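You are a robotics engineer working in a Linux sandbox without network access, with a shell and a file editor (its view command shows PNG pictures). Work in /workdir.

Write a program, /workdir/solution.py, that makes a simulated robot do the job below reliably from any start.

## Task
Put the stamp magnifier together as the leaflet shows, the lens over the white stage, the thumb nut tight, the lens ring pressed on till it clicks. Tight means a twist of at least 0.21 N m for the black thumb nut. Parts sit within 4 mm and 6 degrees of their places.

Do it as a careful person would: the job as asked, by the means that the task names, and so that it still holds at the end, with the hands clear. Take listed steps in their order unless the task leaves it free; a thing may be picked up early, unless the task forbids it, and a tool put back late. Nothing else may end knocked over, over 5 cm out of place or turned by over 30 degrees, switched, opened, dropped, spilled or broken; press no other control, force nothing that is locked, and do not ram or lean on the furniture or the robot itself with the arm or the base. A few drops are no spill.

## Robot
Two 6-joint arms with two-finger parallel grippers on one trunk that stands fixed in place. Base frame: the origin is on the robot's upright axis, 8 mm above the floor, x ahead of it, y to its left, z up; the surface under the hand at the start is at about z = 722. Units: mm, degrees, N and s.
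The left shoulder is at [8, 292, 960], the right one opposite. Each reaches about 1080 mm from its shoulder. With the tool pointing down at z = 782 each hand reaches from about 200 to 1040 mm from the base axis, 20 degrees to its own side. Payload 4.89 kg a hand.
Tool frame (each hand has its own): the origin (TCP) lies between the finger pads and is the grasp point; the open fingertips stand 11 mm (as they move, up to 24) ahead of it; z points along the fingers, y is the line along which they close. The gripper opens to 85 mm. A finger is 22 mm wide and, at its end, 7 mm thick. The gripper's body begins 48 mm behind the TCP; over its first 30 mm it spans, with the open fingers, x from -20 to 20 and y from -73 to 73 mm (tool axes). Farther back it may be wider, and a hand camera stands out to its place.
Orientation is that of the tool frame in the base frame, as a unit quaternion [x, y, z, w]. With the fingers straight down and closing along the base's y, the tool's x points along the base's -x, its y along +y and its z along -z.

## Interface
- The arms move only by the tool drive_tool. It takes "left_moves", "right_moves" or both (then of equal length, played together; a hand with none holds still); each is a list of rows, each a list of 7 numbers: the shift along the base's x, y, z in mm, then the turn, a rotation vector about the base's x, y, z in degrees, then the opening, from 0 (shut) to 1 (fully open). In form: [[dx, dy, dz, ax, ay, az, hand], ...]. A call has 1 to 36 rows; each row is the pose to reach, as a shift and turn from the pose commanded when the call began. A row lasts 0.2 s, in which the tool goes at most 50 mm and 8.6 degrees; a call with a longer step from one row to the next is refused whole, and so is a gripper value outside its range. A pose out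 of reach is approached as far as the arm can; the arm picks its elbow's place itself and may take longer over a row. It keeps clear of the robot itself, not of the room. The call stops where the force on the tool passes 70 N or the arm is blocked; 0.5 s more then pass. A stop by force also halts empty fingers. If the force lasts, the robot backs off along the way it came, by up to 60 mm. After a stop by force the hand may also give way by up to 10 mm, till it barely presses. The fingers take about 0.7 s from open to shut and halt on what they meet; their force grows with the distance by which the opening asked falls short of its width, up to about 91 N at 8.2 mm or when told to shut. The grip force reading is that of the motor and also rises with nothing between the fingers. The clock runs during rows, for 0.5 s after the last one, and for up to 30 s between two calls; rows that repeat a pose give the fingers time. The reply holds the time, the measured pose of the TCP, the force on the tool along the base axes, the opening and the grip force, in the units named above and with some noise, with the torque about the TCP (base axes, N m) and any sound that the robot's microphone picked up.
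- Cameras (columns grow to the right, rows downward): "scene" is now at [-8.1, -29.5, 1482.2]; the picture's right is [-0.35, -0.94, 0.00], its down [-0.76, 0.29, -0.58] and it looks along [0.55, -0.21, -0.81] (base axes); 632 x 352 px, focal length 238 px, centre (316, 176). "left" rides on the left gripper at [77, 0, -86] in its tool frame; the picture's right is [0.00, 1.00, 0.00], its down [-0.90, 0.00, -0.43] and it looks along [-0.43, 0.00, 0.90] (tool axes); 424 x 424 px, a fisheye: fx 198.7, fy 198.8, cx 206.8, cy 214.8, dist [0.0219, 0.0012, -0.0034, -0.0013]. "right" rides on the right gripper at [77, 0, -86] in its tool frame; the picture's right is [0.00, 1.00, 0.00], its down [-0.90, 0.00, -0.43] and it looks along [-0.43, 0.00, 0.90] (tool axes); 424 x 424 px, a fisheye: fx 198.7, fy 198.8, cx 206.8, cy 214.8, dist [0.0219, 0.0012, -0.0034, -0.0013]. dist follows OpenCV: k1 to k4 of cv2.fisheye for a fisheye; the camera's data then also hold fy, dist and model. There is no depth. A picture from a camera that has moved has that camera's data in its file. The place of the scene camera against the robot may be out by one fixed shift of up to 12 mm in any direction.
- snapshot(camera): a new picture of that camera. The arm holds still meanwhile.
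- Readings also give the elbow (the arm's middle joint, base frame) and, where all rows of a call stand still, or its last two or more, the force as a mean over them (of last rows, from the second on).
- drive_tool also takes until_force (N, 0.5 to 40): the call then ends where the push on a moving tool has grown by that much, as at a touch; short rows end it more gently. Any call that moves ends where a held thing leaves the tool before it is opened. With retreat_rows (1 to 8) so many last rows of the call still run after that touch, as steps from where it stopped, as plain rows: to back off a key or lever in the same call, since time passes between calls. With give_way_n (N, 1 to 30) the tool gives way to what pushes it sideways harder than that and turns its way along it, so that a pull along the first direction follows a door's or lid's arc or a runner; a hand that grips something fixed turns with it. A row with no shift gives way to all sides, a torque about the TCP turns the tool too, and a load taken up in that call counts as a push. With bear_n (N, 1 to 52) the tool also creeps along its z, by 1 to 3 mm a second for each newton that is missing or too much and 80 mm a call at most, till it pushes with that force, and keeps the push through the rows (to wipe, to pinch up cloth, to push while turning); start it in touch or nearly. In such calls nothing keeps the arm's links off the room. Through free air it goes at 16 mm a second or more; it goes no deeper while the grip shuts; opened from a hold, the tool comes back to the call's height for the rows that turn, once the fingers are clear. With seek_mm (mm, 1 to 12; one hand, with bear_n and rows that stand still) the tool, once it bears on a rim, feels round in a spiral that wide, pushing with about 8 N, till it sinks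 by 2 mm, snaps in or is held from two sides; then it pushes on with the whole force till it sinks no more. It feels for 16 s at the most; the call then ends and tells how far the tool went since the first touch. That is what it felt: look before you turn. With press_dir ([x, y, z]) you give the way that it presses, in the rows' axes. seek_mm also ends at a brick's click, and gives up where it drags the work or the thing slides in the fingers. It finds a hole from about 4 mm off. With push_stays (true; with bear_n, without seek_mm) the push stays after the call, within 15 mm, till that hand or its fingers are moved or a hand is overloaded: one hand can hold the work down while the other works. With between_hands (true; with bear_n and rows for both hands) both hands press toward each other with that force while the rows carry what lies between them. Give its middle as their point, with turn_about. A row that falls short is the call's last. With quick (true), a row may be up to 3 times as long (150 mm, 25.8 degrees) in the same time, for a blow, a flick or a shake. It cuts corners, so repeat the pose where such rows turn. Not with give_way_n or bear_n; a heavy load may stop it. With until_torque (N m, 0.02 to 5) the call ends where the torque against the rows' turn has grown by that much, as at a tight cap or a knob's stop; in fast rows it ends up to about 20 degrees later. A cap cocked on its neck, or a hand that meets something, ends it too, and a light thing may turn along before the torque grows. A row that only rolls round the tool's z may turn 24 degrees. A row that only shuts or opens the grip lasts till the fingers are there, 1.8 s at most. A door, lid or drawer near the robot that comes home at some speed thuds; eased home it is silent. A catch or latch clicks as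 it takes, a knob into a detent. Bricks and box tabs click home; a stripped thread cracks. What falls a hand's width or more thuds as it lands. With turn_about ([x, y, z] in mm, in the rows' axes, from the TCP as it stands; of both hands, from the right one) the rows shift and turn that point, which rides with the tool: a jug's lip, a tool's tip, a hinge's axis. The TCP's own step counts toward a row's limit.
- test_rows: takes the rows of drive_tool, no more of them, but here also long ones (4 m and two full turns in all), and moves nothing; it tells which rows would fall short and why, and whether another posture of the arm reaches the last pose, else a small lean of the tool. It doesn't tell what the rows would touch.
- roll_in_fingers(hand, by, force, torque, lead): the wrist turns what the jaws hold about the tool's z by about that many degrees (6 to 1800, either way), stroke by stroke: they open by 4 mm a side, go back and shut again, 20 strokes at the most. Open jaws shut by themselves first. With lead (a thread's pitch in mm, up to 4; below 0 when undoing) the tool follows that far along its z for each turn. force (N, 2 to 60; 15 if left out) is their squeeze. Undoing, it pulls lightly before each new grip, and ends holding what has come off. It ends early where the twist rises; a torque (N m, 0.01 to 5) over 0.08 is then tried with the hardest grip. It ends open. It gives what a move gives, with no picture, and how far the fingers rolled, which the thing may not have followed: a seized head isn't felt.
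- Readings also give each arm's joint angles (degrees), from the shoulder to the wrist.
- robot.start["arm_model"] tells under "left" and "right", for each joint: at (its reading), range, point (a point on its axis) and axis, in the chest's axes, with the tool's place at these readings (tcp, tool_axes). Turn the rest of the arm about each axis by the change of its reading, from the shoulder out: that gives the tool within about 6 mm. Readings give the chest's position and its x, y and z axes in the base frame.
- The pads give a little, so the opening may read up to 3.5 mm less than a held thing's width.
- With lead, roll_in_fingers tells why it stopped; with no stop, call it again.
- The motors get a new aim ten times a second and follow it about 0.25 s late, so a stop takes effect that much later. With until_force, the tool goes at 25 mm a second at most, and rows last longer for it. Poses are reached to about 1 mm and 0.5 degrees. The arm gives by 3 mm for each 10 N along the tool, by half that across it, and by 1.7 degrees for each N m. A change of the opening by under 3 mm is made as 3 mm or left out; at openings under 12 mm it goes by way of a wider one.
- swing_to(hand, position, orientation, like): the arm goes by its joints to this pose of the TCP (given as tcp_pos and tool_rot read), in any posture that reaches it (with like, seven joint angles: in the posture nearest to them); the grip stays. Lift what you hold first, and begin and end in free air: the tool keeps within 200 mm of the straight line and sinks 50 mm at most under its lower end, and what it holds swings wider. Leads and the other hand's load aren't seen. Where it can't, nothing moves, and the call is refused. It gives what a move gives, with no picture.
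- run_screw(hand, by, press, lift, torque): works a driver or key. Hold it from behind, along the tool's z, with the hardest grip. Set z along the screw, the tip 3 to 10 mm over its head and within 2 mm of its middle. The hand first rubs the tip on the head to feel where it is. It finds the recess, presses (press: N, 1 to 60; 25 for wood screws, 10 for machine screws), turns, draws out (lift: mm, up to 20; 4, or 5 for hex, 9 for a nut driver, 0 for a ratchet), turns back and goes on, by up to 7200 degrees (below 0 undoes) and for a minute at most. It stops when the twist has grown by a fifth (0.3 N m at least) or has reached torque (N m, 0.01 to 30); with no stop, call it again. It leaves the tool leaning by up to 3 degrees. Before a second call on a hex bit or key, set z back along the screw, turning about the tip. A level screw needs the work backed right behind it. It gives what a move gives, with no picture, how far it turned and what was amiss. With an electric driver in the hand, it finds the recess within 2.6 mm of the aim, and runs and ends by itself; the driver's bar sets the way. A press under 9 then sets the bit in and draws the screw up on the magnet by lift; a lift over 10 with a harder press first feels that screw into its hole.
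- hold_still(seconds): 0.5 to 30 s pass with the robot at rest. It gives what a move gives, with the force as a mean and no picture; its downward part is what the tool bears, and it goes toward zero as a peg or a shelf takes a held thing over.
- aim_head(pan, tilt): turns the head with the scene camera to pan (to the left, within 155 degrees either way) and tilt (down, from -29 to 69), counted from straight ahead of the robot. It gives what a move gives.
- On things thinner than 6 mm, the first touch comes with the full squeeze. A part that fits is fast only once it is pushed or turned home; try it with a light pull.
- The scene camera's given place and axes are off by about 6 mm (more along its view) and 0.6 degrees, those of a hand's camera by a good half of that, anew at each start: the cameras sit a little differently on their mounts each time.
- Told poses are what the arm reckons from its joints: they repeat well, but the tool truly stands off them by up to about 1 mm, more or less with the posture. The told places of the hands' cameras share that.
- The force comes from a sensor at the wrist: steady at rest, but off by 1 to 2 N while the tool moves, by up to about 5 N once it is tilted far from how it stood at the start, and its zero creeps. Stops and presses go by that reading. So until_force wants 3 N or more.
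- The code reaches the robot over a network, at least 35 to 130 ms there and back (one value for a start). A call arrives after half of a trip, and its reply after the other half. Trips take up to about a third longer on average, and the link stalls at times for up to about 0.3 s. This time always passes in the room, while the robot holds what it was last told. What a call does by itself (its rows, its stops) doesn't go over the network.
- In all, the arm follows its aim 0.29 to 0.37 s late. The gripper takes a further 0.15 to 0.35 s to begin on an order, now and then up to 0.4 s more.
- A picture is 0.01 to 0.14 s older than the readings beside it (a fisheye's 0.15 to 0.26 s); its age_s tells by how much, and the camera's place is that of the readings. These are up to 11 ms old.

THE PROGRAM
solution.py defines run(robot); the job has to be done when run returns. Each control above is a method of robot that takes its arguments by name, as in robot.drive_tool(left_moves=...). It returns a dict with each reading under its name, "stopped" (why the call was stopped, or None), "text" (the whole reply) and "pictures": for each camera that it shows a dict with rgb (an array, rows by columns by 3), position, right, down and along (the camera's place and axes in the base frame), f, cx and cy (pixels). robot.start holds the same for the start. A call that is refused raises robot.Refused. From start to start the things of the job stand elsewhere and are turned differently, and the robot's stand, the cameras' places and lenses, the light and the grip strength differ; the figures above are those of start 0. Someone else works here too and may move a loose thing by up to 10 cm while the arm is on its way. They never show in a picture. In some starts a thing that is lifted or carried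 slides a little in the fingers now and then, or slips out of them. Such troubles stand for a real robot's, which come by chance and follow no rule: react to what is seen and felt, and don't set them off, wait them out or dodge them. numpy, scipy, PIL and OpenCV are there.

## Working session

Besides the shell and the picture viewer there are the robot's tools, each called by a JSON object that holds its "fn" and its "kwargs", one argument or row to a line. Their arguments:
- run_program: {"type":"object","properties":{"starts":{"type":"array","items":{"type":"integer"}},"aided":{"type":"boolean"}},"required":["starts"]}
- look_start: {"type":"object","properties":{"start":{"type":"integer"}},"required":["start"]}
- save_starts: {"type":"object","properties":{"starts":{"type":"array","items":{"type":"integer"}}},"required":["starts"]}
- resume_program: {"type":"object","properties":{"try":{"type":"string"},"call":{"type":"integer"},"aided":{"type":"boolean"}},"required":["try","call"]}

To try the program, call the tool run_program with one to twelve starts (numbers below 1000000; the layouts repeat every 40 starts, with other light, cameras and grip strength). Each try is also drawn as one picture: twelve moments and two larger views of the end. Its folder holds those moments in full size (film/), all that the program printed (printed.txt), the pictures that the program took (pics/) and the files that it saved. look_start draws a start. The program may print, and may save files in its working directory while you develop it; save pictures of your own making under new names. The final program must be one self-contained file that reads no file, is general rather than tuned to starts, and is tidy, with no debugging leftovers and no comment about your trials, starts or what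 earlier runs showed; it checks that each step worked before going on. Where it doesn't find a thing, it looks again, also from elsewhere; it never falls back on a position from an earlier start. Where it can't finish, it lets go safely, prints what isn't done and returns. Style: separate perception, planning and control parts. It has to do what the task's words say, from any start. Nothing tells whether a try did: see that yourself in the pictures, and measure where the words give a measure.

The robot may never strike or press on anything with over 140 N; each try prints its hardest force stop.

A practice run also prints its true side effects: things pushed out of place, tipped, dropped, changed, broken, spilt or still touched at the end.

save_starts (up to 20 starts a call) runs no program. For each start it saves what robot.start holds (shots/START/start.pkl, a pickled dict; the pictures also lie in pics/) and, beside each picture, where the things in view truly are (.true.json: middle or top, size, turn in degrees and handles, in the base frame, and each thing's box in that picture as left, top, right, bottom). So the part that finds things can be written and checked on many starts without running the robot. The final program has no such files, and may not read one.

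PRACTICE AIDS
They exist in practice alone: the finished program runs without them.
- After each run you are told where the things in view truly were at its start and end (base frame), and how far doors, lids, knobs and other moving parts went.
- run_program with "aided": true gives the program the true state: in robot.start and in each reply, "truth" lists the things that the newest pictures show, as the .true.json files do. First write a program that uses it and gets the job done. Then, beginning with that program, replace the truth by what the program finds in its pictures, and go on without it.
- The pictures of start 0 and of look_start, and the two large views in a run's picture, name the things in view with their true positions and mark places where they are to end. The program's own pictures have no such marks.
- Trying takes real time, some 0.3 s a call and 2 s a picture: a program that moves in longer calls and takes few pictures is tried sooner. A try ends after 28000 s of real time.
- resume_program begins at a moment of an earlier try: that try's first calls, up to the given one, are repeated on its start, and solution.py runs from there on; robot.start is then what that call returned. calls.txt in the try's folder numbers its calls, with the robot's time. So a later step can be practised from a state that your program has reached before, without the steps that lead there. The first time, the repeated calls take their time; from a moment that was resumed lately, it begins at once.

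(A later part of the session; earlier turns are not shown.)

```bash
cd /workdir && cat src/40_planning.py src/50_control.py
```

```text
# ==================================================================================================
# Planning
# ==================================================================================================

SIDES = {"left": 1, "right": -1}
SHOULDER = np.array([60.0, 420.0, 960.0])       # the left arm's first axis, in the base frame
WRIST_BEHIND_TCP, WRIST_LINK, WRIST_OFFSET, WRIST_RADIUS = 242.0, 100.0, 134.0, 52.0
ARM_SPAN = 802.0                                # from the shoulder to the wrist, with ease
TRUNK_FRONT = 250.0                             # the hand stays ahead of this
SHOULDER_ROOM = 305.0                           # and the wrist so far from the shoulder's axis
CROSS_LIMIT = 140.0                             # how far a hand may go into the other's half
ROLL_LIMIT, TILT_LIMIT = 165.0, 58.0
STAND_OFF = 25.0                                # from a grasp back to where its approach begins
RELEASE = 14.0                                  # how far the fingers open to let a part go
SAG = 12.0                                      # how far a carried part may slide in the fingers


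class Setback(Exception):
    """A step went wrong in such a way that it may be tried again."""


class Posture:
    """How an arm stands for a tool pose that is given in the robot's base frame."""

    def __init__(self, side, tool):
        sign, approach = SIDES[side], tool[:3, 2]
        shoulder = SHOULDER * [1, sign, 1]
        wrist = tool[:3, 3] - WRIST_BEHIND_TCP * approach
        x, y, _ = wrist - shoulder
        heading = np.arctan2(y, x) + sign * np.arcsin(min(1, WRIST_OFFSET / np.hypot(x, y)))
        ahead = np.array([np.cos(heading), np.sin(heading), 0])
        across = np.cross(UP, ahead)
        link = unit(np.cross(approach, across))
        bend = wrist - WRIST_LINK * link
        forearm = bend + sign * WRIST_OFFSET * across
        self.heading = np.degrees(heading)
        self.roll = np.degrees(np.arctan2(np.cross(link, tool[:3, 0]) @ approach,
                                          -link @ tool[:3, 0]))
        self.joints = np.array([wrist, wrist - 15 * approach, (wrist + bend) / 2, bend,
                                (bend + forearm) / 2, forearm])
        self.reachable = (length(forearm - shoulder) < ARM_SPAN and abs(self.roll) < ROLL_LIMIT
                          and min(wrist[0], tool[0, 3]) > TRUNK_FRONT
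                          and np.hypot(x, y) > SHOULDER_ROOM)


@functools.lru_cache(maxsize=None)
def hand_skin(opening):
    """Points on the fingers, the gripper's body and the camera, in the tool frame."""
    x, _, z = CAMERA_ON_TOOL
    bulk = Tube(0, 45, -WRIST_BEHIND_TCP, -70), Box(35, x + 17, -18, 18, z - 20, z + 16)
    return np.vstack([box.skin(4 if box.high[2] > 5 else 9) for box in finger_boxes(opening)]
                     + [solid.skin(14) for solid in bulk])


def tool_pose(position, yaw=0.0):
    return shift(*position) @ turn(z=yaw) @ DOWN


def tool_tilt(tool):
    return angle_between(tool[:3, 2], -UP)


def shortfall(clearance, wanted):
    return max(0.0, wanted - clearance)


@dataclass
class Grasp:
    """How a hand takes a part."""
    side: str
    tool: np.ndarray    # the tool's pose when the fingers close
    held: np.ndarray    # the part's pose in the tool frame
    width: float        # of the part between the pads
    opening: float      # of the fingers on their way in
    cost: float = 0.0


class Planner:
    """Chooses poses and routes that the arms can reach and that keep clear of things."""

    # Things stand behind and beside the board, and a shelf hangs over its far edge.
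    CLUTTER = Shape(Box(185, 900, -900, 900, -20, 25), Box(200, 900, -900, 900, -20, 115),
                    Box(230, 900, -900, 900, -20, 270), Box(175, 900, -900, 900, 510, 900),
                    Box(-90, 900, 480, 900, -20, 170), Box(-90, 900, -900, -480, -20, 170))

    def __init__(self, kit, calibrations):
        self.kit, self.calibrations = kit, calibrations
        self.things = {}        # where each part is, as far as that is known

    @staticmethod
    def rest_pose(side):
        return tool_pose((-30, 400 * SIDES[side], 205))

    def posture(self, side, tool):
        return Posture(side, self.calibrations[side].bench @ tool)

    def reaches(self, side, tool, rise=0.0):
        """Whether an arm gets to a pose and so far over it, without crowding the other arm."""
        return (SIDES[side] * tool[1, 3] > -CROSS_LIMIT
                and all(self.posture(side, shift(z=z) @ tool).reachable for z in {0.0, rise}))

    def room(self, points, without=None):
        """The distance of each point to the table, the bench and the parts."""
        return np.min([points[:, 2] - self.kit.table_height, self.kit.bench.distance(points),
                       *[thing.distance(points) for part, thing in self.things.items()
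                         if part is not without]], 0)

    def clearances(self, side, tool, opening, without=None):
        """How far the hand and the wrist are from known things, and how far from the clutter."""
        skin = carry(tool, hand_skin(round(opening)))
        joints = carry(inverse(self.calibrations[side].bench), self.posture(side, tool).joints)
        points = np.vstack([skin, joints])
        radii = np.r_[np.zeros(len(skin)), np.full(len(joints), WRIST_RADIUS)]
        x, y, z = self.rest_pose(side)[:3, 3]
        other_hand = Tube(0, 120, z - 30, 900, x, -y).distance(points)
        return ((np.minimum(self.room(points, without), other_hand) - radii).min(),
                (self.CLUTTER.distance(points) - radii).min())

    def side_cost(self, side, place):
        """Each hand prefers its own half of the board."""
        return max(0.0, 20 - SIDES[side] * place[1]) / 30

    def glide(self, side, start, end, shares):
        """Poses between two tool poses; the wrist rolls the way that avoids its stop."""
        ends = []
        for tool in (start, end):
            lean = turn_onto(-UP, tool[:3, 2])
            posture = self.posture(side, tool)
            about = posture.heading + posture.roll
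            yaw = about + wrap(rotation_vector(inverse(lean) @ tool @ DOWN)[2] - about)
            ends.append(np.r_[tool[:3, 3], rotation_vector(lean), yaw])
        blends = [ends[0] + share * (ends[1] - ends[0]) for share in shares]
        return [shift(*b[:3]) @ turn(*b[3:6]) @ turn(z=b[6]) @ DOWN for b in blends]

    def route(self, side, start, goal, opening, part=None, held=None):
        """Waypoints to a goal: up as far as needed, across and down."""
        def clearance(tool):
            known, clutter = self.clearances(side, tool, opening, part)
            if part:
                known = min(known, self.room(carry(tool @ held, part.skin), part).min() - SAG)
            return min(known, clutter + 15)

        wanted = min(15, clearance(start), clearance(goal)) - 1
        far = length((goal - start)[:2, 3]) > 70
        best = -np.inf, None
        for height in np.arange(105 if far else min(start[2, 3], goal[2, 3], 200), 211, 15):
            ends = [shift(z=max(0, height - tool[2, 3])) @ tool for tool in (start, goal)]
            least = min(map(clearance, self.glide(side, *ends, np.linspace(0, 1, 25))))
            if least > best[0] + 1:
                best = least, [*ends, goal]
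            if least >= wanted:
                break
        return best[1]

    def viewpoints(self, place, height, tools, choice=0):
        """A hand and two poses from which its camera sees a place from different sides.

        Choice 0 gives the handiest pair, higher ones give others. Out of reach there are no poses.
        """
        plans = []
        for side, tool in tools.items():
            heading = self.posture(side, tool_pose(place)).heading
            options = {}
            for yaw in range(-135, 136, 45):
                for rise, lean in itertools.product(range(0, 121, 20), (0, 12, 24, 36)):
                    pose = (shift(*place) @ turn(z=heading) @ turn(y=-lean) @ turn(z=-heading)
                            @ tool_pose((0, 0, height + rise), yaw))
                    if self.reaches(side, pose, 30):
                        known, clutter = self.clearances(side, pose, FULL_OPENING)
                        if known > 14 and clutter > 0:
                            options[yaw] = pose, rise / 20 + lean / 12
                            break
            now = rotation_vector(tool @ DOWN)[2]
            for first, second in itertools.permutations(options, 2):
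                if abs(first - second) == 90:
                    cost = (options[first][1] + options[second][1] + self.side_cost(side, place)
                            + abs(first - now) / 200 + abs(second) / 150)
                    plans.append((cost, side, [options[first][0], options[second][0]]))
        if not plans:
            return next(iter(tools)), []
        return sorted(plans, key=lambda plan: plan[0])[2 * choice % min(len(plans), 7)][1:]

    def probing_pose(self, opening):
        """A tool pose with the fingertips on the near side of the base plate."""
        plate = self.kit.plate
        return tool_pose((plate.low[0] + PAD_HALF_WIDTH, 0, plate.high[2] + fingertip(opening)))

    def steadying_poses(self, side, opening):
        """Tool poses with the fingertips on a bare place at this side's end of the board."""
        board = self.kit.board
        tools = [tool_pose((x, SIDES[side] * (board.high[1] - 22), fingertip(opening)))
                 for x in np.arange(board.low[0] + 25, 110, 20)]
        return [tool for tool in tools if self.reaches(side, tool, 30)
                and min(self.clearances(side, shift(z=8) @ tool, opening + 20)) > 7]

    def fitting_pose(self, side, part, held, opening):
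        """The tool pose that puts a held part in its place, or None if there is none."""
        options = []
        for yaw in range(0, 360, 15) if part.round else [0]:
            tool = part.home @ turn(z=yaw) @ inverse(held)
            if self.reaches(side, tool, part.entry + 25):
                skin = carry(tool, hand_skin(round(opening)))
                clearance = self.room(skin[skin[:, 2] > skin[:, 2].min() + 4], part).min()
                roll = abs(self.posture(side, tool).roll)
                aside = abs(rotation_vector(tool @ DOWN)[2] + 45)
                options.append((shortfall(clearance, 4) + aside / 300
                                + max(0, roll - (30 if part is self.kit.nut else 120)) / 30, tool))
        return min(options, key=lambda option: option[0])[1] if options else None

    def pressing_pose(self, side, opening):
        """A tool pose with both fingertips on the lens ring, or None if there is none."""
        ring = self.kit.ring
        tools = (ring.home @ tool_pose((0, 0, ring.height + fingertip(opening)), yaw)
                 for yaw in (-90, -60, -30, 0))
        return next((tool for tool in tools if self.reaches(side, tool, 10)), None)

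    def judge(self, side, sighting, tool, width):
        """A grasp with its cost, or None if the hand can't get there."""
        before = tool @ shift(z=-STAND_OFF)
        if not (self.reaches(side, tool, 40) and self.reaches(side, before)):
            return None
        for spare in (16, 11, 6):
            opening = min(width + spare, FULL_OPENING)
            known, clutter = self.clearances(side, tool, opening, sighting.part)
            if known > 0.9 and clutter > -15:
                wider = self.clearances(side, shift(z=3) @ tool, opening, sighting.part)[0]
                if self.clearances(side, before, opening, sighting.part)[0] > 1:
                    cost = ((16 - spare) / 3 + shortfall(wider, 4) + shortfall(clutter, 15) / 4
                            + self.side_cost(side, tool[:3, 3]))
                    return Grasp(side, tool, inverse(tool) @ sighting.pose, width, opening, cost)
        return None

    def upright_grips(self, part):
        """The width and the tool poses, in the part's frame, with which it can be fitted."""
        if part.round:
            width, yaws = 2 * part.body.radius, range(0, 360, 15)
        else:
            width, yaws = 2 * part.body.high[0], (-90, 90)
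        position = *part.grip_point[:2], part.cover + fingertip(width)
        return width, [tool_pose(position, yaw) for yaw in yaws]

    def fitting_hands(self, part):
        width, grips = self.upright_grips(part)
        return [side for side in SIDES
                if self.fitting_pose(side, part, inverse(grips[0]), width) is not None]

    def direct_grasp(self, sighting, tools):
        """The best grasp from which a part can go straight to its place, or None."""
        part, grasps = sighting.part, []
        if tilt_of(sighting.pose) > FLAT:
            return None
        width, grips = self.upright_grips(part)
        for side, grip in itertools.product(tools, grips):
            grasp = self.judge(side, sighting, sighting.pose @ grip, width)
            if grasp:
                grasp.cost += abs(self.posture(side, grasp.tool).roll
                                  - self.posture(side, tools[side]).roll) / 200
                grasps.append(grasp)
        return next((grasp for grasp in sorted(grasps, key=lambda grasp: grasp.cost) if
                     self.fitting_pose(grasp.side, part, grasp.held, width) is not None), None)

    def pinches(self, sighting):
        """Ways to pinch a part as it lies: the point between the pads, their line, the width."""
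        part, pose, body = sighting.part, sighting.pose, sighting.part.body
        if not part.round:
            point = carry(pose, part.grip_point[None])[0]
            return [(point, pose[:3, axis], (body.high - body.low)[axis]) for axis in (0, 2)]
        inset = min(14, (body.top - body.bottom) / 2)
        heights = np.unique(np.linspace(body.bottom + inset, body.top - inset, 4).round(1))
        points = carry(pose, np.outer(heights, UP))
        axis = pose[:3, 2]
        if abs(axis[2]) > np.cos(np.radians(FLAT)):
            lines = [(pose @ turn(z=yaw))[:3, 0] for yaw in range(0, 180, 20)]
        else:
            lines = [turn(*axis * roll)[:3, :3] @ unit(np.cross(axis, UP)) for roll in (0, -25, 25)]
        pinches = [(point, line, 2 * body.radius) for point in points for line in lines]
        if abs(axis[2]) < 0.5:
            pinches.append((sighting.centre, axis, part.height))
        return pinches

    def landings(self, sighting, closing):
        """Attitudes in which a pinched part may be put down, with the cost of what is left then."""
        part, axis = sighting.part, sighting.pose[:3, 2]
        targets = [(0, UP), (0 if part.reversible else 70, -UP)]
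        if part.round:
            level = unit(np.cross(closing, UP) if abs(closing @ axis) < 0.9 else axis * [1, 1, 0])
            targets += [(35, level), (35, -level)]
        return [(cost, turn_onto(axis, target)) for cost, target in targets]

    def regrasps(self, sighting):
        """Grips of a part as it lies, each with the attitude that it can be put down in."""
        part, options = sighting.part, []
        skin = carry(sighting.pose, part.skin)
        # The pinched point may lie so far behind the fingertips, and so far off the pads' middle.
        depth, off = grid([2, 3, 4, 5, 7, 9, 12], np.arange(-8, 9)).reshape(-1, 2).T
        weakness = 24 / np.minimum(depth, PAD_HALF_WIDTH - abs(off))
        for (point, line, width), flip in itertools.product(self.pinches(sighting), (1, -1)):
            closing = flip * line
            approach = unit(closing * closing[2] - UP)
            frame = shift(*point)
            frame[:3, :3] = np.c_[np.cross(closing, approach), closing, approach]
            hand = hand_skin(round(width))
            tips = np.vstack([box.skin(8) for box in finger_boxes(width) if box.high[2] > 8])
            moves = np.c_[off, 0 * off, depth - fingertip(width)]
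            landings = self.landings(sighting, closing)
            for tool in (frame @ turn(y=pitch) for pitch in range(-56, 57, 7)):
                blocked = self.kit.over_ground(carry(tool, tips + moves[:, None])).min(1) < 1.2
                for left_to_do, righting in landings:
                    after = righting @ tool
                    tilts = tool_tilt(tool), tool_tilt(after)
                    overhang = carry(righting, skin)[:, 2].min() - carry(after, hand)[:, 2].min()
                    drop = np.maximum(0, 1 + overhang - moves @ after[2, :3])
                    costs = np.where(blocked | (drop > 4), np.inf, weakness + 2 * drop)
                    if max(tilts) < TILT_LIMIT and np.isfinite(costs.min()):
                        cost = left_to_do + costs.min() + sum(tilts) / 30 + 10 * abs(closing[2])
                        options.append((cost, tool @ shift(*moves[costs.argmin()]), width,
                                        righting @ sighting.pose))
        return sorted(options, key=lambda option: option[0])

    def free_places(self, near, without, needed):
        """Flat places with room round them, each with a cost, the best first."""
        places = grid(np.arange(-170, 121, 30), np.arange(-240, 241, 30), [0]).reshape(-1, 3)
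        places[:, 2] = self.kit.ground(places)
        ring = Tube(0, needed, 0, 1).circle(needed, 0, 20)[:, :3]
        flat = np.all(self.kit.ground(places[:, None] + ring) == places[:, 2:], 1)
        raised = places * [1, 1, 0] + 8 * UP
        room = np.min([solid.distance(raised) for solid in self.kit.bench.solids[1:]]
                      + [thing.distance(raised) for part, thing in self.things.items()
                         if part is not without], 0)
        costs = (length(places - near) / 150 + np.maximum(0, 90 - room) / 15
                 + 2.5 * (places[:, 2] < 0) + np.maximum(0, places[:, 0] - 40) / 40)
        return [(costs[index], places[index]) for index in np.argsort(costs)
                if flat[index] and room[index] > needed]

    def crowding(self, side, tool, opening, part):
        """The cost of how near a hand comes to other things as it lets a part go or takes it."""
        if self.clearances(side, tool, opening, part)[0] < 0:
            return np.inf
        known, clutter = self.clearances(side, shift(z=10) @ tool, opening, part)
        return shortfall(known, 10) + shortfall(clutter, 20) / 2

    def set_down(self, part, grasp, attitude, limit):
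        """The best tool pose for putting a held part down in this attitude, with its cost."""
        side, skin = grasp.side, carry(attitude, part.skin)
        centred = shift(*-skin[:, :2].mean(0), -skin[:, 2].min()) @ attitude
        upright = tilt_of(attitude) < FLAT or part.reversible and tilt_of(attitude) > 180 - FLAT
        takers = self.fitting_hands(part) if upright else [side]
        places = self.free_places(grasp.tool[:3, 3], part, 45 if part.round else 62)
        roll = self.posture(side, grasp.tool).roll
        best = min(limit, 20), None
        for place_cost, place in places:
            if place_cost + 1 > best[0]:
                break
            if not any(self.reaches(taker, tool_pose(place + [15, 0, 40]), 70) for taker in takers):
                continue
            for yaw in range(0, 360, 30):
                pose = shift(*place) @ turn(z=yaw) @ centred
                tool = pose @ inverse(grasp.held)
                lowest = carry(tool, hand_skin(round(grasp.width)))[:, 2].min()
                poses = [shift(z=max(0, place[2] + 1 - lowest)) @ tool]
                if abs(pose[2, 2]) < 0.5:       # it will be taken again from the side of its top
                    facing = shift(*place) @ turn(z=np.degrees(np.arctan2(pose[1, 2], pose[0, 2])))
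                    poses.append(facing @ turn(y=52) @ tool_pose((-12, 0, 28)))
                cost = place_cost + abs(self.posture(side, tool).roll - roll) / 120
                if cost < best[0] and all(self.reaches(side, each, 40) for each in poses):
                    cost += sum(self.crowding(side, each, grasp.width + 16, part) for each in poses)
                    if cost < best[0]:
                        best = cost, poses[0]
        return best

    def restaging(self, sighting):
        """A grasp and a tool pose for putting a part down where it can be taken better."""
        best = np.inf, None, None
        for cost, tool, width, attitude in self.regrasps(sighting):
            if cost + 2.5 > best[0]:
                break
            if sighting.distance(carry(tool, hand_skin(round(width + 6)))).min() < 1:
                continue
            for grasp in filter(None, (self.judge(side, sighting, tool, width) for side in SIDES)):
                limit = best[0] - cost - grasp.cost
                extra, landing = self.set_down(sighting.part, grasp, attitude, limit - 0.5)
                if landing is not None:
                    best = cost + grasp.cost + extra, grasp, landing
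        if best[1] is None:
            raise Setback(f"no grasp reaches the {sighting.part.name} where it lies")
        return best[1:]
# ==================================================================================================
# Control
# ==================================================================================================

MAX_ROWS = 36
SINKING_PACE = 18.0     # mm a row at most on the way down
TOUCH = 5.0             # N at which a feeling move stops


class Hand:
    """One arm with its gripper and camera; poses are in the bench frame."""

    def __init__(self, robot, side, planner):
        self.robot, self.side, self.planner = robot, side, planner
        self.calibration = planner.calibrations[side]
        self.reply = robot.start
        self.asked = self.opening
        self.part = self.grasp = None       # what it holds, and how
        self.clicks = 0                     # heard while it moved

    def reading(self, name):
        return np.array(self.reply[f"{self.side}_{name}"], float)

    @property
    def opening(self):
        return float(self.reading("opening"))

    @property
    def told_pose(self):
        pose = shift(*self.reading("tcp_pos"))
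        pose[:3, :3] = Rotation.from_quat(self.reading("tool_rot")).as_matrix()
        return pose

    @property
    def pose(self):
        return inverse(self.calibration.bench) @ self.told_pose

    def look(self):
        picture = self.robot.snapshot(camera=self.side)["pictures"][self.side]
        return View(picture, self.calibration, self.told_pose, self.opening)

    def drive(self, steps, **options):
        """Send shifts and turns in the robot's base frame. Returns why it stopped, or None."""
        rows = [[*map(float, step), float(np.clip(self.asked / FULL_OPENING, 0, 1))]
                for step in steps]
        self.reply = self.robot.drive_tool(**{f"{self.side}_moves": rows}, **options)
        stopped = self.reply["stopped"]
        self.clicks += any(line.startswith("heard") and ("snap" in line or "click" in line)
                           for line in self.reply["text"].splitlines())
        if self.grasp and (self.opening < self.grasp.width - 4 or "left the tool" in str(stopped)):
            self.check_grip()
        return stopped

    def check_grip(self):
        """If the fingers close further, the part is gone; it is then sought on the ground below."""
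        self.reply = self.robot.hold_still(seconds=0.5)
        if self.opening < self.asked + 1.5:
            part, place = self.part, self.part.centre(self.pose @ self.grasp.held)
            self.part = self.grasp = None
            self.planner.things[part] = Sighting(
                part, shift(*place[:2], self.planner.kit.ground(place)), 0.0)
            raise Setback(f"the {part.name} slipped out of the fingers")

    def path(self, waypoints, pace):
        """A pose for each row along the waypoints, at most pace mm apart, with gentle ends."""
        poses = []
        for start, end in itertools.pairwise([self.pose, *waypoints]):
            fine = self.planner.glide(self.side, start, end, np.linspace(0, 1, 13))
            swing = 12 * max(length(rotation_vector(inverse(a) @ b))
                             for a, b in itertools.pairwise(fine))
            way = (end - start)[:3, 3]
            rows = max(length(way) / pace, -way[2] / SINKING_PACE, swing / 8)
            if rows > 0.02 or end is waypoints[-1]:
                speeds = np.ones(int(rows) + 1)
                if pace > 10 and rows > 0.3:
                    speeds = np.r_[0.5, speeds[1:], 0.5]
                poses += self.planner.glide(self.side, start, end, speeds.cumsum() / speeds.sum())
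        return poses

    def follow(self, waypoints, pace, **options):
        """Move through the waypoints. Returns why it stopped early, or None."""
        def step_to(pose):
            return np.r_[(pose - origin)[:3, 3], rotation_vector(pose @ inverse(origin))]

        poses = [self.calibration.bench @ pose for pose in self.path(waypoints, pace)]
        poses.append(poses[-1])
        origin = self.told_pose
        while poses:
            steps = []
            for pose in poses[:MAX_ROWS]:
                steps.append(step_to(pose))
                if length(steps[-1][3:]) > 165:
                    break
            stopped = self.drive(steps, **options)
            if stopped:
                return stopped
            origin, poses = poses[len(steps) - 1], poses[len(steps):]
            back = step_to(self.told_pose)
            if length(back[:3]) > (25 if poses else 8):
                self.drive(np.outer(np.linspace(0.1, 1, 10), back))     # stop straining for it
                return "the arm fell short"
        return None

    def move(self, *waypoints, pace=45.0):
        """Move through free air."""
        stopped = self.follow(waypoints, pace)
        if stopped:
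            raise Setback(f"the {self.side} hand didn't get where it should: {stopped}")

    def travel(self, goal):
        """Go to a pose, round whatever is in the way."""
        self.move(*self.planner.route(self.side, self.pose, goal, max(self.asked, self.opening),
                                      self.part, self.grasp and self.grasp.held),
                  pace=35.0 if self.grasp else 45.0)

    def settle(self, goal):
        """Take out what is left of the way to a pose close by."""
        for _ in range(2):
            error = inverse(self.pose) @ goal
            if length(error[:3, 3] * [1, 1, 0.5]) > 0.5 or length(rotation_vector(error)) > 0.5:
                self.move(goal, pace=15.0)

    def feel(self, goal, pace=3.0, force=TOUCH):
        """Move straight toward a pose till something is touched. Returns whether it was."""
        return bool(self.follow([goal], pace, until_force=force))

    def rise(self, height):
        self.move(shift(z=height) @ self.pose, pace=15.0)

    def set_opening(self, opening):
        self.asked = min(opening, FULL_OPENING)
        self.drive(np.zeros((2, 6)))

    def close_on(self, part, grasp, squeeze):
        self.set_opening(grasp.width - squeeze)
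        if not -3.5 < self.opening - grasp.width < 2.5 or self.reading("grip_force") < 5:
            found = self.opening
            self.set_opening(grasp.opening)
            raise Setback(f"the fingers closed to {found:.0f} mm, which is not the {part.name}")
        self.part, self.grasp = part, grasp

    def let_go(self):
        self.part = self.grasp = None
        self.set_opening(self.opening + RELEASE)

    def bear(self):
        """Sink till the held part rests on something."""
        self.drive(np.zeros((6, 6)), bear_n=TOUCH + 1)

    def seek(self, radius):
        """Bear on a rim and feel round for the opening under the held part."""
        self.drive(np.zeros((2, 6)), bear_n=8, seek_mm=radius)

    def push(self, depth):
        """Command the tool down from where it was last told to be. Returns the force on it."""
        steps = int(abs(depth) / 4) + 1
        shares = np.minimum(np.arange(1, steps + 3) / steps, 1)
        self.drive(np.outer(shares, [0, 0, -depth, 0, 0, 0]))
        return self.reading("force")[2]

    def screw(self, angle, squeeze, torque, lead):
        """Turn what is between the fingers on its thread. Returns whether the torque was met."""
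        self.part = self.grasp = None
        self.reply = self.robot.roll_in_fingers(hand=self.side, by=angle, force=squeeze,
                                                torque=torque, lead=lead)
        self.asked = self.opening
        return "torque asked for" in str(self.reply["stopped"])
```

{"fn": "resume_program", "kwargs": {
  "try": "020_start7",
  "call": 166,
  "aided": true
}}

```text
start 7: the program ran to its end; ended at 1160 s after 303 calls; force stops 0; side effects: none; picture: runs/022_start7/film.png
truly, at the start (base frame, mm): stage disc middle [670.0, 167.0, 750.0], turned -64.0 degrees; height sleeve middle [740.0, 326.0, 758.0], turned -23.0 degrees; lens arm middle [811.0, 168.0, 752.0], turned 97.0 degrees; steel collar middle [761.0, -271.0, 747.0], turned -24.0 degrees; magnifier lens middle [776.0, 65.0, 749.0], turned -139.0 degrees; black thumb nut middle [618.0, -194.0, 750.0], turned -43.0 degrees; lens ring middle [699.0, -187.0, 751.0], turned -99.0 degrees; postage printer print key middle [905.0, -373.0, 860.0], slid to -0.0 (shut 0.0, open 3.0); library seal press lever middle [767.0, 600.0, 863.0], turned to -0.0 degrees (shut 0.0, open 26.0); numbering press knob middle [610.0, -540.0, 805.0], turned to -0.0 degrees (shut 0.0, open 18.0); postage printer middle [918.0, -375.0, 792.0], turned -99.0 degrees; library seal press seal die middle [794.0, 596.0, 789.0], slid to -0.0 (shut 0.0, open 16.0); numbering press middle [613.0, -540.0, 773.0], turned -99.0 degrees; magnifier base middle [673.0, 33.0, 794.0], turned -99.0 degrees; library seal press middle [794.0, 596.0, 780.0], turned -99.0 degrees; picture postcard middle [1083.0, -269.0, 1039.0], turned -99.0 degrees
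truly, at the end (base frame, mm): stage disc middle [678.0, 60.0, 763.0], turned -66.0 degrees; height sleeve middle [666.0, -6.0, 784.0], turned -70.0 degrees; lens arm middle [673.0, 33.0, 820.0], turned -100.0 degrees; steel collar middle [666.0, -6.0, 827.0], turned -100.0 degrees; magnifier lens middle [678.0, 60.0, 830.0], turned -138.0 degrees; black thumb nut middle [666.0, -6.0, 838.0], turned -167.0 degrees; lens ring middle [678.0, 60.0, 831.0], turned -145.0 degrees; library seal press lever middle [767.0, 600.0, 863.0], turned to -0.0 degrees (shut 0.0, open 26.0); numbering press knob middle [610.0, -540.0, 805.0], turned to -0.0 degrees (shut 0.0, open 18.0); library seal press seal die middle [794.0, 596.0, 789.0], slid to -0.0 (shut 0.0, open 16.0); library seal press middle [794.0, 596.0, 780.0], turned -99.0 degrees; numbering press middle [613.0, -540.0, 773.0], turned -99.0 degrees; postage printer print key middle [905.0, -373.0, 860.0], slid to -0.0 (shut 0.0, open 3.0); sleeve heat sealer bar middle [1038.0, 325.0, 826.0], turned to -0.0 degrees (shut 0.0, open 24.0); coin counting bank zero key middle [1011.0, 617.0, 810.0], slid to -0.0 (shut 0.0, open 3.0); postage printer middle [918.0, -375.0, 792.0], turned -99.0 degrees
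truly, parts that move: postage printer print key slides from 0 (shut) to 3 (open) mm: -0 at the start, -0 to -0 on the way, -0 at the end; library seal press lever turns from 0 (shut) to 26 (open) degrees: -0 at the start, -0 to -0 on the way, -0 at the end; numbering press knob turns from 0 (shut) to 18 (open) degrees: -0 at the start, -0 to -0 on the way, -0 at the end; library seal press seal die slides from 0 (shut) to 16 (open) mm: -0 at the start, -0 to -0 on the way, -0 at the end; desk right top drawer slides from 0 (shut) to 360 (open) mm: 0 at the start, 0 to 0 on the way, 0 at the end; sleeve heat sealer bar turns from 0 (shut) to 24 (open) degrees: -0 at the start, -0 to -0 on the way, -0 at the end; hole punch lever turns from 0 (shut) to 20 (open) degrees: -0 at the start, -0 to -0 on the way, -0 at the end; coin counting bank zero key slides from 0 (shut) to 3 (open) mm: -0 at the start, -0 to -0 on the way, -0 at the end
Setback: the black thumb nut slipped out of the fingers
Setback: the black thumb nut slipped out of the fingers
Setback: the black thumb nut is no longer where it was seen
The magnifier is assembled: the nut is tight and the ring has clicked.
```

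```bash
cd /workdir && ./L 022_start7 | cut -c1-200 | tail -90
```

```text
#18 feel True [-38.7 -0.4 39.6] [-0.4 0.6 1.3] [-6. -6. -1.] 12.5
#20 feel True [-39. -0.5 39.7] [-0.1 0.1 0.9] [2. -4. 0.] 12.5
#36 feel True [-39.3 -0.5 36.4] [-0.4 -1.2 0.5] [14. -5. 4.] 12.2
#38 feel True [-39.2 -0.4 36.4] [-0.4 -1.4 -0.1] [19. -9. 4.] 12.2
#43 home collar [0.2 0.5 2.4] t4 sc 0.44 True drift [0. -0.3] -0.0 0.68
#47 inspect right NONE at mb nut [-343.5 -2.3 0.7] t144 sc 0.14
#55 inspect right mb nut [-316.6 -189.8 -3.6] t176 sc 0.65
#55 restage right 0.0 [-0.8 0.1 -0.6] [-5. 0. 19.3] -> [0.4 -0.3 -0.9] [-30.4 -141.3 27.8] 0
#60 closed 25.9 25.1 45.0 [-0.3 -0.3 0.1] 0.0
#63 feel True [-25.8 -108.4 -73.7] [-1.5 -1.3 -0.8]
#69 inspect right mb nut [-17.8 -150.4 13.2] t90 sc 0.41 err [1.8 -0.3 -0.1] T90
#77 inspect right mb nut [-18.8 -149.4 13.1] t90 sc 0.41 err [0.9 0.9 -0.1] T90
#77 restage right 0.0 [-0.4 0.4 -0.8] [-5.9 0. 21.8] -> [0.8 -0.2 -0.6] [-34.2 -147. 24.3] 0
#83 closed 25.9 25.1 44.7 [-0.1 -0.2 0. ] 0.0
#86 feel True [-19.7 -113. -85.8] [-2. -2.6 -0.7]
#92 inspect right mb nut [-19.1 -149.9 6.9] t0 sc 0.69 err [0.6 0.4 -0.3] T0
#97 closed 25.9 25.8 45.6 [0.5 -0.1 -0.2] 0.0
#99 >> drive_tool right stopped in row 10 (right hand): the held thing left the tool; the commanded pose is now the measured one ['heard: thud'] [0.0, -
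#100 !! Setback: the black thumb nut slipped out of the fingers
#104 home mb nut [0.7 -0.6 3.3] t0 sc 0.08 err [63.7 93.4 90.9] T180 True drift [0.1 0.1] 0.1 0.72
#112 inspect right mb nut [-46.9 -139. 9.3] t175 sc 0.64 err [1.1 0.5 2. ] T180
#112 restage right 0.0 [-0.7 0.4 -0.6] [-4.9 -0. 20.3] -> [-0.4 0.2 -0.9] [-7.8 -156.5 28.4] 0
#119 closed 25.9 25.5 44.8 [0.8 0.7 -0.3] 0.0
#121 >> drive_tool right stopped in row 23 (right hand): the held thing left the tool; the commanded pose is now the measured one [] [-0.2, 0.6, 0.5] 18
#122 !! Setback: the black thumb nut slipped out of the fingers
#127 home mb nut [-1. -1.2 0.1] t2 sc 0.16 err [51.6 60. 81.7] T90 True drift [-0.3 -0. ] -0.1 0.66
#135 inspect right mb nut [-40.8 -105.7 13. ] t90 sc 0.35 err [1.8 -0.5 -0.3] T90
#139 inspect right NONE at mb nut [192.9 -262.9 -0. ] t90 sc 0.27 err [208.3 -191.9 -13.3] T90
#181 inspect right mb nut [-40.8 -105.8 12.9] t90 sc 0.35 err [1.8 -0.5 -0.3] T90
#181 restage right 0.0 [-0.3 0.5 -0.8] [-4.9 0. 21.8] -> [0.7 -0.4 -0.6] [-33.1 -142.5 24. ] 0
#183 !! Setback: the black thumb nut is no longer where it was seen
#187 home mb nut [0.5 1.4 0.5] t1 sc 0.14 err [53.7 62.4 82.1] T90 True drift [0.2 0. ] 0.1 0.66
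#191 inspect right mb nut [-41.1 -105.6 13. ] t90 sc 0.36 err [1.9 -0.3 -0.3] T90
#199 inspect right mb nut [-40.9 -105. 13. ] t90 sc 0.40 err [2.1 0.2 -0.2] T90
#199 restage right 0.0 [-0.3 0.5 -0.8] [-4.9 -0. 21.8] -> [0.7 -0.5 -0.6] [-32.6 -141.7 24.1] 0
#204 closed 25.9 25.8 45.7 [-0.3 -0.3 0.3] 0.0
#207 feel True [-19.7 -112.5 -85.8] [-2. -2.3 -1. ]
#213 inspect right mb nut [-19.2 -148.4 6.9] t0 sc 0.69 err [0.9 1. -0.3] T0
#220 closed 25.9 25.5 44.8 [-0.7 0.2 -0.4] 0.0
#223 hold mb nut t0 sc 0.43 err [0.2 0. 0.2] T1 seen [-0.2 0.1 -1.2] -0.3
#225 feel True [-0.1 -0.3 14. ] [-0.9 -0.4 -1.1]
#226 bear None [-0.5 -0.2 8. ] [-2.1 -1.5 6.1]
#232 home mb nut [-0.5 -0.4 9.8] t1 sc 0.61 err [0.2 -0.1 1.4] T0 True drift [-0.2 0. ] -0.0 0.63
#234 feel True [-49.6 264.4 24.6] [0.3 0.7 1.3] [-10. 3. 0.] 11.8
#235 push 19.5 [-49.6 264.3 24.4] [-5. 0.8 19.5] [-1. 19. 2.] 11.8
#240 >> roll_in_fingers right None ['fingers rolled: 1030.0', 'strokes: 7'] [-0.5, -0.7, -0.5] 38.0
#241 >> roll_in_fingers right None ['fingers rolled: 900.0', 'strokes: 6'] [-0.8, -1.2, -0.6] 38.0
#242 >> roll_in_fingers right the twist at the wrist rose to the torque asked for ['fingers rolled: 614.0', 'strokes: 6'] [-1.0, -0.9, -1.1] 38.0
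#242 screw True [-0.1 -37.6 120.3] [-1. -0.9 -1.1] [10. -14. 4.] 38.0
#243 >> roll_in_fingers right the twist at the wrist rose to the torque asked for ['fingers rolled: 0.0', 'strokes: 2'] [-0.5, -0.2, -0.4] 38.0
#243 screw True [0.7 -37.4 119.9] [-0.5 -0.2 -0.4] [2. -10. 3.] 38.0
#245 push -1.0 [-49.7 264.6 32.8] [-0.4 0.1 -1. ] [0. -5. -1.] 11.8
#250 home mb nut [-1.5 -0.3 2. ] t1 sc 0.49 err [0.5 0.7 1.6] T0 True drift [0.5 -1.3] -0.1 0.62
#255 inspect left r lens [96.2 49.5 6.5] t0 sc 0.57 err [-0.6 -0.6 -0.2] T0
#260 closed 40.7 40.3 42.2 [-0.2 0.3 0.3] 0.0
#263 hold r lens t0 sc 0.45 err [-0.7 -0.8 -0.1] T0 seen [-0.8 0.4 0.4] -0.3
#265 feel True [0.3 -0.4 0.9] [-0.5 0.6 1.6]
#271 home r lens [0.4 -0.2 0.8] t1 sc 0.52 err [-0.6 -0.5 -0.4] T1 True drift [-0.2 -0.2] -0.0 0.57
#276 inspect right s ring [60.4 -211.2 7.9] t0 sc 0.48 err [1.2 0.2 -0.4] T0
#282 closed 54.6 54.3 47.5 [-0.1 0.4 0.5] 0.0
#285 hold s ring t0 sc 0.52 err [0.4 0.2 0.1] T0 seen [0. 0.5 -1.1] 0.5
#287 feel True [0.2 0.2 0.7] [0. 0. 0.6]
#293 home s ring [0.2 0.8 2. ] t2 sc 0.57 err [0.5 -0.1 1.2] T1 True drift [0.2 -0.2] 0.0 0.53
#295 >> drive_tool right stopped in row 9 (right hand): the force on the tool changed by as much as was asked; the commanded pose now lies on the row's
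#295 feel True [-0.5 29.8 119.6] [-0.7 -0.3 0.1] [5. -10. 2.] 34.6
#296 push -0.3 [-0.1 29.8 124.8] [-1. 0. -0.3] [1. -15. 1.] 34.6
#302 home s ring [-0.2 0.4 0.6] t3 sc 0.58 err [0. 0.6 0.7] T1 True drift [-0.1 0.1] 0.0 0.59
#302 !! The magnifier is assembled: the nut is tight and the ring has clicked.
#303 cpu 117
```

View /workdir/runs/022_start7/film.png

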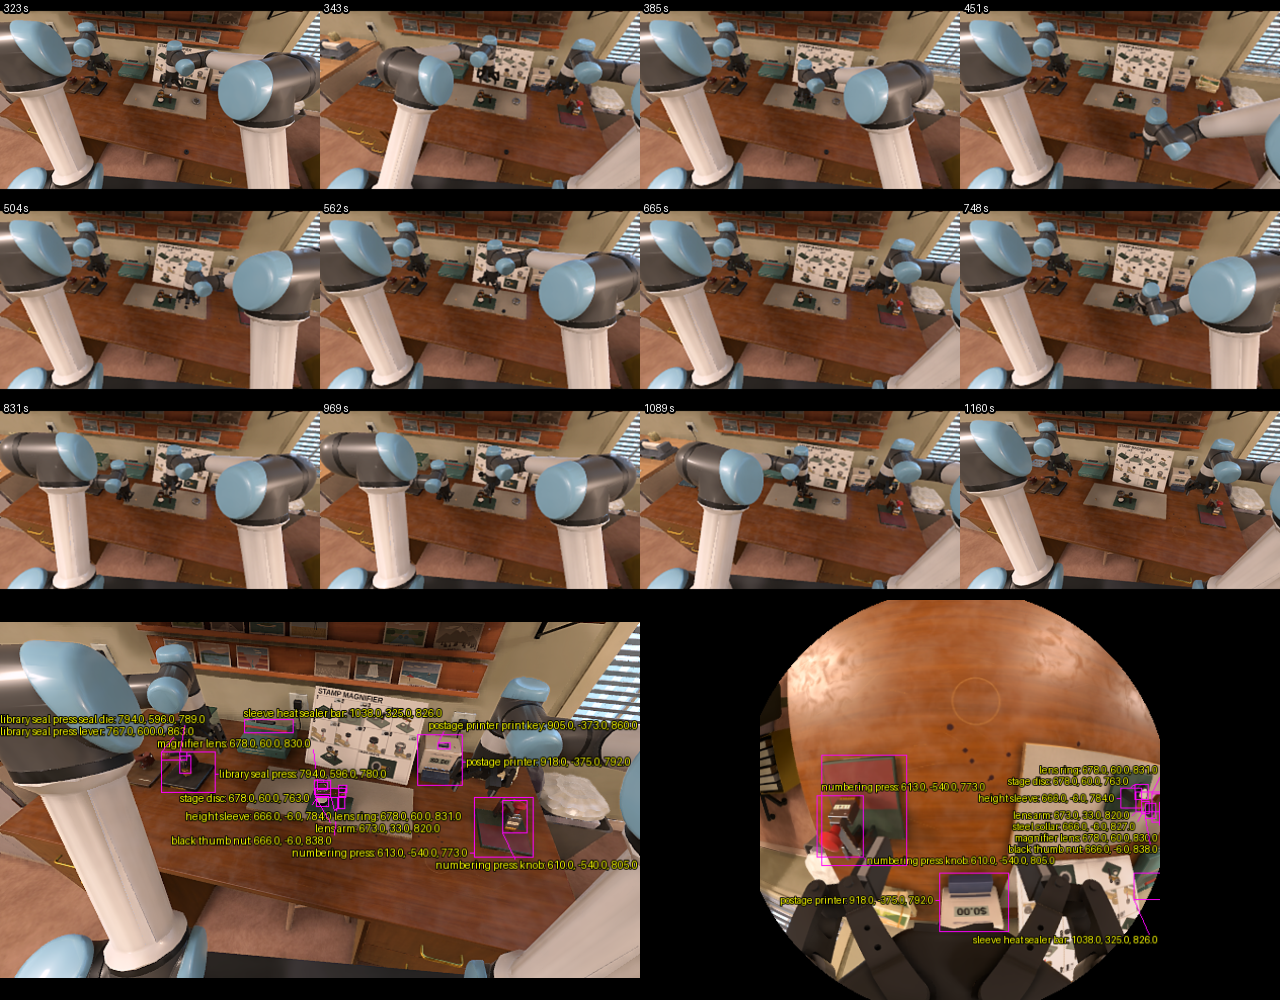

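```bash
cd /workdir && grep -n "heard" runs/022_start7/log.txt | cut -c1-60,200-330
```

```text
56:#99 549s    >> drive_tool right stopped in row 10 (right 
139:#295 1145s    >> drive_tool right stopped in row 9 (righ ['heard: snap'] [-0.7, -0.3, 0.1] 34.6
```

{"fn": "run_program", "kwargs": {
  "starts": [21,27,28,30,35,36,38,0,26,31,32,39],
  "aided": true
}}

```text
start 21: the program ran to its end; ended at 790 s after 241 calls; force stops 0; side effects: none; picture: runs/023_start21/film.png
truly, at the start (base frame, mm): stage disc middle [619.0, 261.0, 741.0], turned 60.0 degrees; height sleeve middle [599.0, 433.0, 749.0], turned -39.0 degrees; lens arm middle [752.0, 312.0, 743.0], turned 109.0 degrees; steel collar middle [782.0, -125.0, 738.0], turned -82.0 degrees; magnifier lens middle [762.0, 191.0, 740.0], turned 90.0 degrees; black thumb nut middle [644.0, -174.0, 728.0], turned 150.0 degrees; lens ring middle [763.0, 81.0, 742.0], turned 156.0 degrees; magnifier base middle [645.0, 129.0, 786.0], turned -87.0 degrees; magnifier board middle [687.0, 131.0, 734.0], turned -87.0 degrees; library seal press lever middle [622.0, 704.0, 853.0], turned to -0.0 degrees (shut 0.0, open 26.0); library seal press seal die middle [649.0, 705.0, 780.0], slid to -0.0 (shut 0.0, open 16.0); library seal press middle [649.0, 705.0, 771.0], turned -87.0 degrees
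truly, at the end (base frame, mm): stage disc middle [644.0, 159.0, 754.0], turned 15.0 degrees; height sleeve middle [646.0, 91.0, 775.0], turned -88.0 degrees; lens arm middle [644.0, 131.0, 812.0], turned -88.0 degrees; steel collar middle [645.0, 91.0, 818.0], turned -130.0 degrees; magnifier lens middle [643.0, 159.0, 822.0], turned 45.0 degrees; black thumb nut middle [646.0, 92.0, 829.0], turned -70.0 degrees; lens ring middle [643.0, 159.0, 822.0], turned 111.0 degrees; library seal press lever middle [622.0, 704.0, 853.0], turned to -0.0 degrees (shut 0.0, open 26.0); numbering press knob middle [700.0, -444.0, 796.0], turned to -0.0 degrees (shut 0.0, open 18.0); library seal press seal die middle [649.0, 705.0, 780.0], slid to -0.0 (shut 0.0, open 16.0); library seal press middle [649.0, 705.0, 771.0], turned -87.0 degrees; numbering press middle [704.0, -443.0, 764.0], turned -87.0 degrees; postage printer print key middle [956.0, -221.0, 851.0], slid to -0.0 (shut 0.0, open 3.0); sleeve heat sealer bar middle [944.0, 490.0, 817.0], turned to -0.0 degrees (shut 0.0, open 24.0); coin counting bank zero key middle [857.0, 771.0, 801.0], slid to -0.0 (shut 0.0, open 3.0); postage printer middle [968.0, -220.0, 783.0], turned -87.0 degrees
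truly, parts that move: library seal press lever turns from 0 (shut) to 26 (open) degrees: -0 at the start, -0 to -0 on the way, -0 at the end; library seal press seal die slides from 0 (shut) to 16 (open) mm: -0 at the start, -0 to -0 on the way, -0 at the end; numbering press knob turns from 0 (shut) to 18 (open) degrees: -0 at the start, -0 to -0 on the way, -0 at the end; postage printer print key slides from 0 (shut) to 3 (open) mm: -0 at the start, -0 to -0 on the way, -0 at the end; desk right top drawer slides from 0 (shut) to 360 (open) mm: 0 at the start, 0 to 0 on the way, 0 at the end; sleeve heat sealer bar turns from 0 (shut) to 24 (open) degrees: -0 at the start, -0 to -0 on the way, -0 at the end; coin counting bank zero key slides from 0 (shut) to 3 (open) mm: -0 at the start, -0 to -0 on the way, -0 at the end; hole punch lever turns from 0 (shut) to 20 (open) degrees: -0 at the start, -0 to -0 on the way, -0 at the end
Setback: the thumb nut doesn't come tight on the collar
The magnifier is assembled: the nut is tight and the ring has clicked.

start 27: the program ran to its end; ended at 654 s after 242 calls; force stops 0; side effects: none; picture: runs/023_start27/film.png
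truly, at the start (base frame, mm): stage disc middle [555.0, 138.0, 756.0], turned -87.0 degrees; height sleeve middle [613.0, 270.0, 777.0], turned 117.0 degrees; lens arm middle [681.0, 174.0, 758.0], turned 44.0 degrees; steel collar middle [497.0, -151.0, 740.0], turned 144.0 degrees; magnifier lens middle [725.0, -87.0, 756.0], turned -160.0 degrees; black thumb nut middle [575.0, -307.0, 743.0], turned 91.0 degrees; lens ring middle [615.0, -137.0, 757.0], turned -103.0 degrees; postage printer print key middle [891.0, -354.0, 866.0], slid to -0.0 (shut 0.0, open 3.0); postage printer middle [903.0, -354.0, 799.0], turned -87.0 degrees; magnifier base middle [581.0, -4.0, 801.0], turned -87.0 degrees; numbering press knob middle [636.0, -577.0, 811.0], turned to -0.0 degrees (shut 0.0, open 18.0); magnifier board middle [622.0, -2.0, 749.0], turned -87.0 degrees; picture postcard middle [1044.0, -217.0, 1045.0], turned -87.0 degrees; numbering press middle [639.0, -577.0, 779.0], turned -87.0 degrees; magnifier leaflet middle [878.0, -11.0, 869.0], turned -91.0 degrees; picture postcard middle [1048.0, -307.0, 1180.0], turned -87.0 degrees
truly, at the end (base frame, mm): stage disc middle [579.0, 26.0, 769.0], turned -133.0 degrees; height sleeve middle [582.0, -41.0, 790.0], turned 66.0 degrees; lens arm middle [580.0, -2.0, 826.0], turned -88.0 degrees; steel collar middle [581.0, -40.0, 833.0], turned 98.0 degrees; magnifier lens middle [580.0, 26.0, 836.0], turned 151.0 degrees; black thumb nut middle [581.0, -41.0, 844.0], turned 64.0 degrees; lens ring middle [579.0, 26.0, 837.0], turned -102.0 degrees; library seal press lever middle [558.0, 570.0, 869.0], turned to -0.0 degrees (shut 0.0, open 26.0); numbering press knob middle [636.0, -577.0, 811.0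], turned to -0.0 degrees (shut 0.0, open 18.0); library seal press seal die middle [585.0, 571.0, 795.0], slid to -0.0 (shut 0.0, open 16.0); library seal press middle [585.0, 571.0, 786.0], turned -87.0 degrees; numbering press middle [639.0, -577.0, 779.0], turned -87.0 degrees; postage printer print key middle [891.0, -354.0, 866.0], slid to -0.0 (shut 0.0, open 3.0); sleeve heat sealer bar middle [879.0, 356.0, 833.0], turned to -0.0 degrees (shut 0.0, open 24.0); postage printer middle [903.0, -354.0, 799.0], turned -87.0 degrees; sleeve heat sealer middle [868.0, 355.0, 774.0], turned -87.0 degrees
truly, parts that move: postage printer print key slides from 0 (shut) to 3 (open) mm: -0 at the start, -0 to -0 on the way, -0 at the end; numbering press knob turns from 0 (shut) to 18 (open) degrees: -0 at the start, -0 to -0 on the way, -0 at the end; desk right top drawer slides from 0 (shut) to 360 (open) mm: 0 at the start, 0 to 0 on the way, 0 at the end; library seal press lever turns from 0 (shut) to 26 (open) degrees: -0 at the start, -0 to -0 on the way, -0 at the end; sleeve heat sealer bar turns from 0 (shut) to 24 (open) degrees: -0 at the start, -0 to -0 on the way, -0 at the end; library seal press seal die slides from 0 (shut) to 16 (open) mm: -0 at the start, -0 to -0 on the way, -0 at the end; coin counting bank zero key slides from 0 (shut) to 3 (open) mm: -0 at the start, -0 to -0 on the way, -0 at the end; hole punch lever turns from 0 (shut) to 20 (open) degrees: -0 at the start, -0 to -0 on the way, -0 at the end
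Setback: no grasp reaches the black thumb nut where it lies
The magnifier is assembled: the nut is tight and the ring has clicked.

start 28: the program ran to its end; ended at 665 s after 226 calls; force stops 0; side effects: none; picture: runs/023_start28/film.png
truly, at the start (base frame, mm): stage disc middle [632.0, 254.0, 752.0], turned 51.0 degrees; height sleeve middle [531.0, 121.0, 774.0], turned 85.0 degrees; lens arm middle [704.0, 141.0, 754.0], turned 29.0 degrees; steel collar middle [699.0, -311.0, 749.0], turned -84.0 degrees; magnifier lens middle [739.0, -182.0, 751.0], turned -22.0 degrees; black thumb nut middle [593.0, -285.0, 752.0], turned 137.0 degrees; lens ring middle [752.0, -264.0, 753.0], turned 178.0 degrees; postage printer print key middle [917.0, -382.0, 861.0], slid to -0.0 (shut 0.0, open 3.0); numbering press knob middle [659.0, -603.0, 806.0], turned to -0.0 degrees (shut 0.0, open 18.0); postage printer middle [929.0, -382.0, 793.0], turned -88.0 degrees; library seal press lever middle [593.0, 546.0, 863.0], turned to -0.0 degrees (shut 0.0, open 26.0); numbering press middle [663.0, -603.0, 773.0], turned -88.0 degrees; picture postcard middle [1071.0, -246.0, 1039.0], turned -88.0 degrees; picture postcard middle [1074.0, -336.0, 1174.0], turned -88.0 degrees; sleeve heat sealer bar middle [912.0, 328.0, 827.0], turned to -0.0 degrees (shut 0.0, open 24.0); library seal press seal die middle [620.0, 547.0, 789.0], slid to -0.0 (shut 0.0, open 16.0)
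truly, at the end (base frame, mm): stage disc middle [606.0, 1.0, 766.0], turned 5.0 degrees; height sleeve middle [608.0, -70.0, 788.0], turned 40.0 degrees; lens arm middle [606.0, -28.0, 827.0], turned -88.0 degrees; steel collar middle [607.0, -70.0, 834.0], turned -130.0 degrees; magnifier lens middle [606.0, 1.0, 838.0], turned -68.0 degrees; black thumb nut middle [608.0, -70.0, 846.0], turned 88.0 degrees; lens ring middle [606.0, 2.0, 838.0], turned 132.0 degrees; library seal press lever middle [593.0, 546.0, 863.0], turned to -0.0 degrees (shut 0.0, open 26.0); numbering press knob middle [659.0, -603.0, 806.0], turned to -0.0 degrees (shut 0.0, open 18.0); library seal press seal die middle [620.0, 547.0, 789.0], slid to -0.0 (shut 0.0, open 16.0); library seal press middle [620.0, 547.0, 780.0], turned -88.0 degrees; numbering press middle [663.0, -603.0, 773.0], turned -88.0 degrees; postage printer print key middle [917.0, -382.0, 861.0], slid to -0.0 (shut 0.0, open 3.0); sleeve heat sealer bar middle [912.0, 328.0, 827.0], turned to -0.0 degrees (shut 0.0, open 24.0); coin counting bank zero key middle [828.0, 610.0, 810.0], slid to -0.0 (shut 0.0, open 3.0); postage printer middle [929.0, -382.0, 793.0], turned -88.0 degrees
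truly, parts that move: postage printer print key slides from 0 (shut) to 3 (open) mm: -0 at the start, -0 to -0 on the way, -0 at the end; numbering press knob turns from 0 (shut) to 18 (open) degrees: -0 at the start, -0 to -0 on the way, -0 at the end; library seal press lever turns from 0 (shut) to 26 (open) degrees: -0 at the start, -0 to -0 on the way, -0 at the end; sleeve heat sealer bar turns from 0 (shut) to 24 (open) degrees: -0 at the start, -0 to -0 on the way, -0 at the end; library seal press seal die slides from 0 (shut) to 16 (open) mm: -0 at the start, -0 to -0 on the way, -0 at the end; desk right top drawer slides from 0 (shut) to 360 (open) mm: 0 at the start, 0 to 0 on the way, 0 at the end; coin counting bank zero key slides from 0 (shut) to 3 (open) mm: -0 at the start, -0 to -0 on the way, -0 at the end; hole punch lever turns from 0 (shut) to 20 (open) degrees: -0 at the start, -0 to -0 on the way, -0 at the end
The magnifier is assembled: the nut is tight and the ring has clicked.

start 30: the program ran to its end; ended at 827 s after 313 calls; force stops 0; side effects: none; picture: runs/023_start30/film.png
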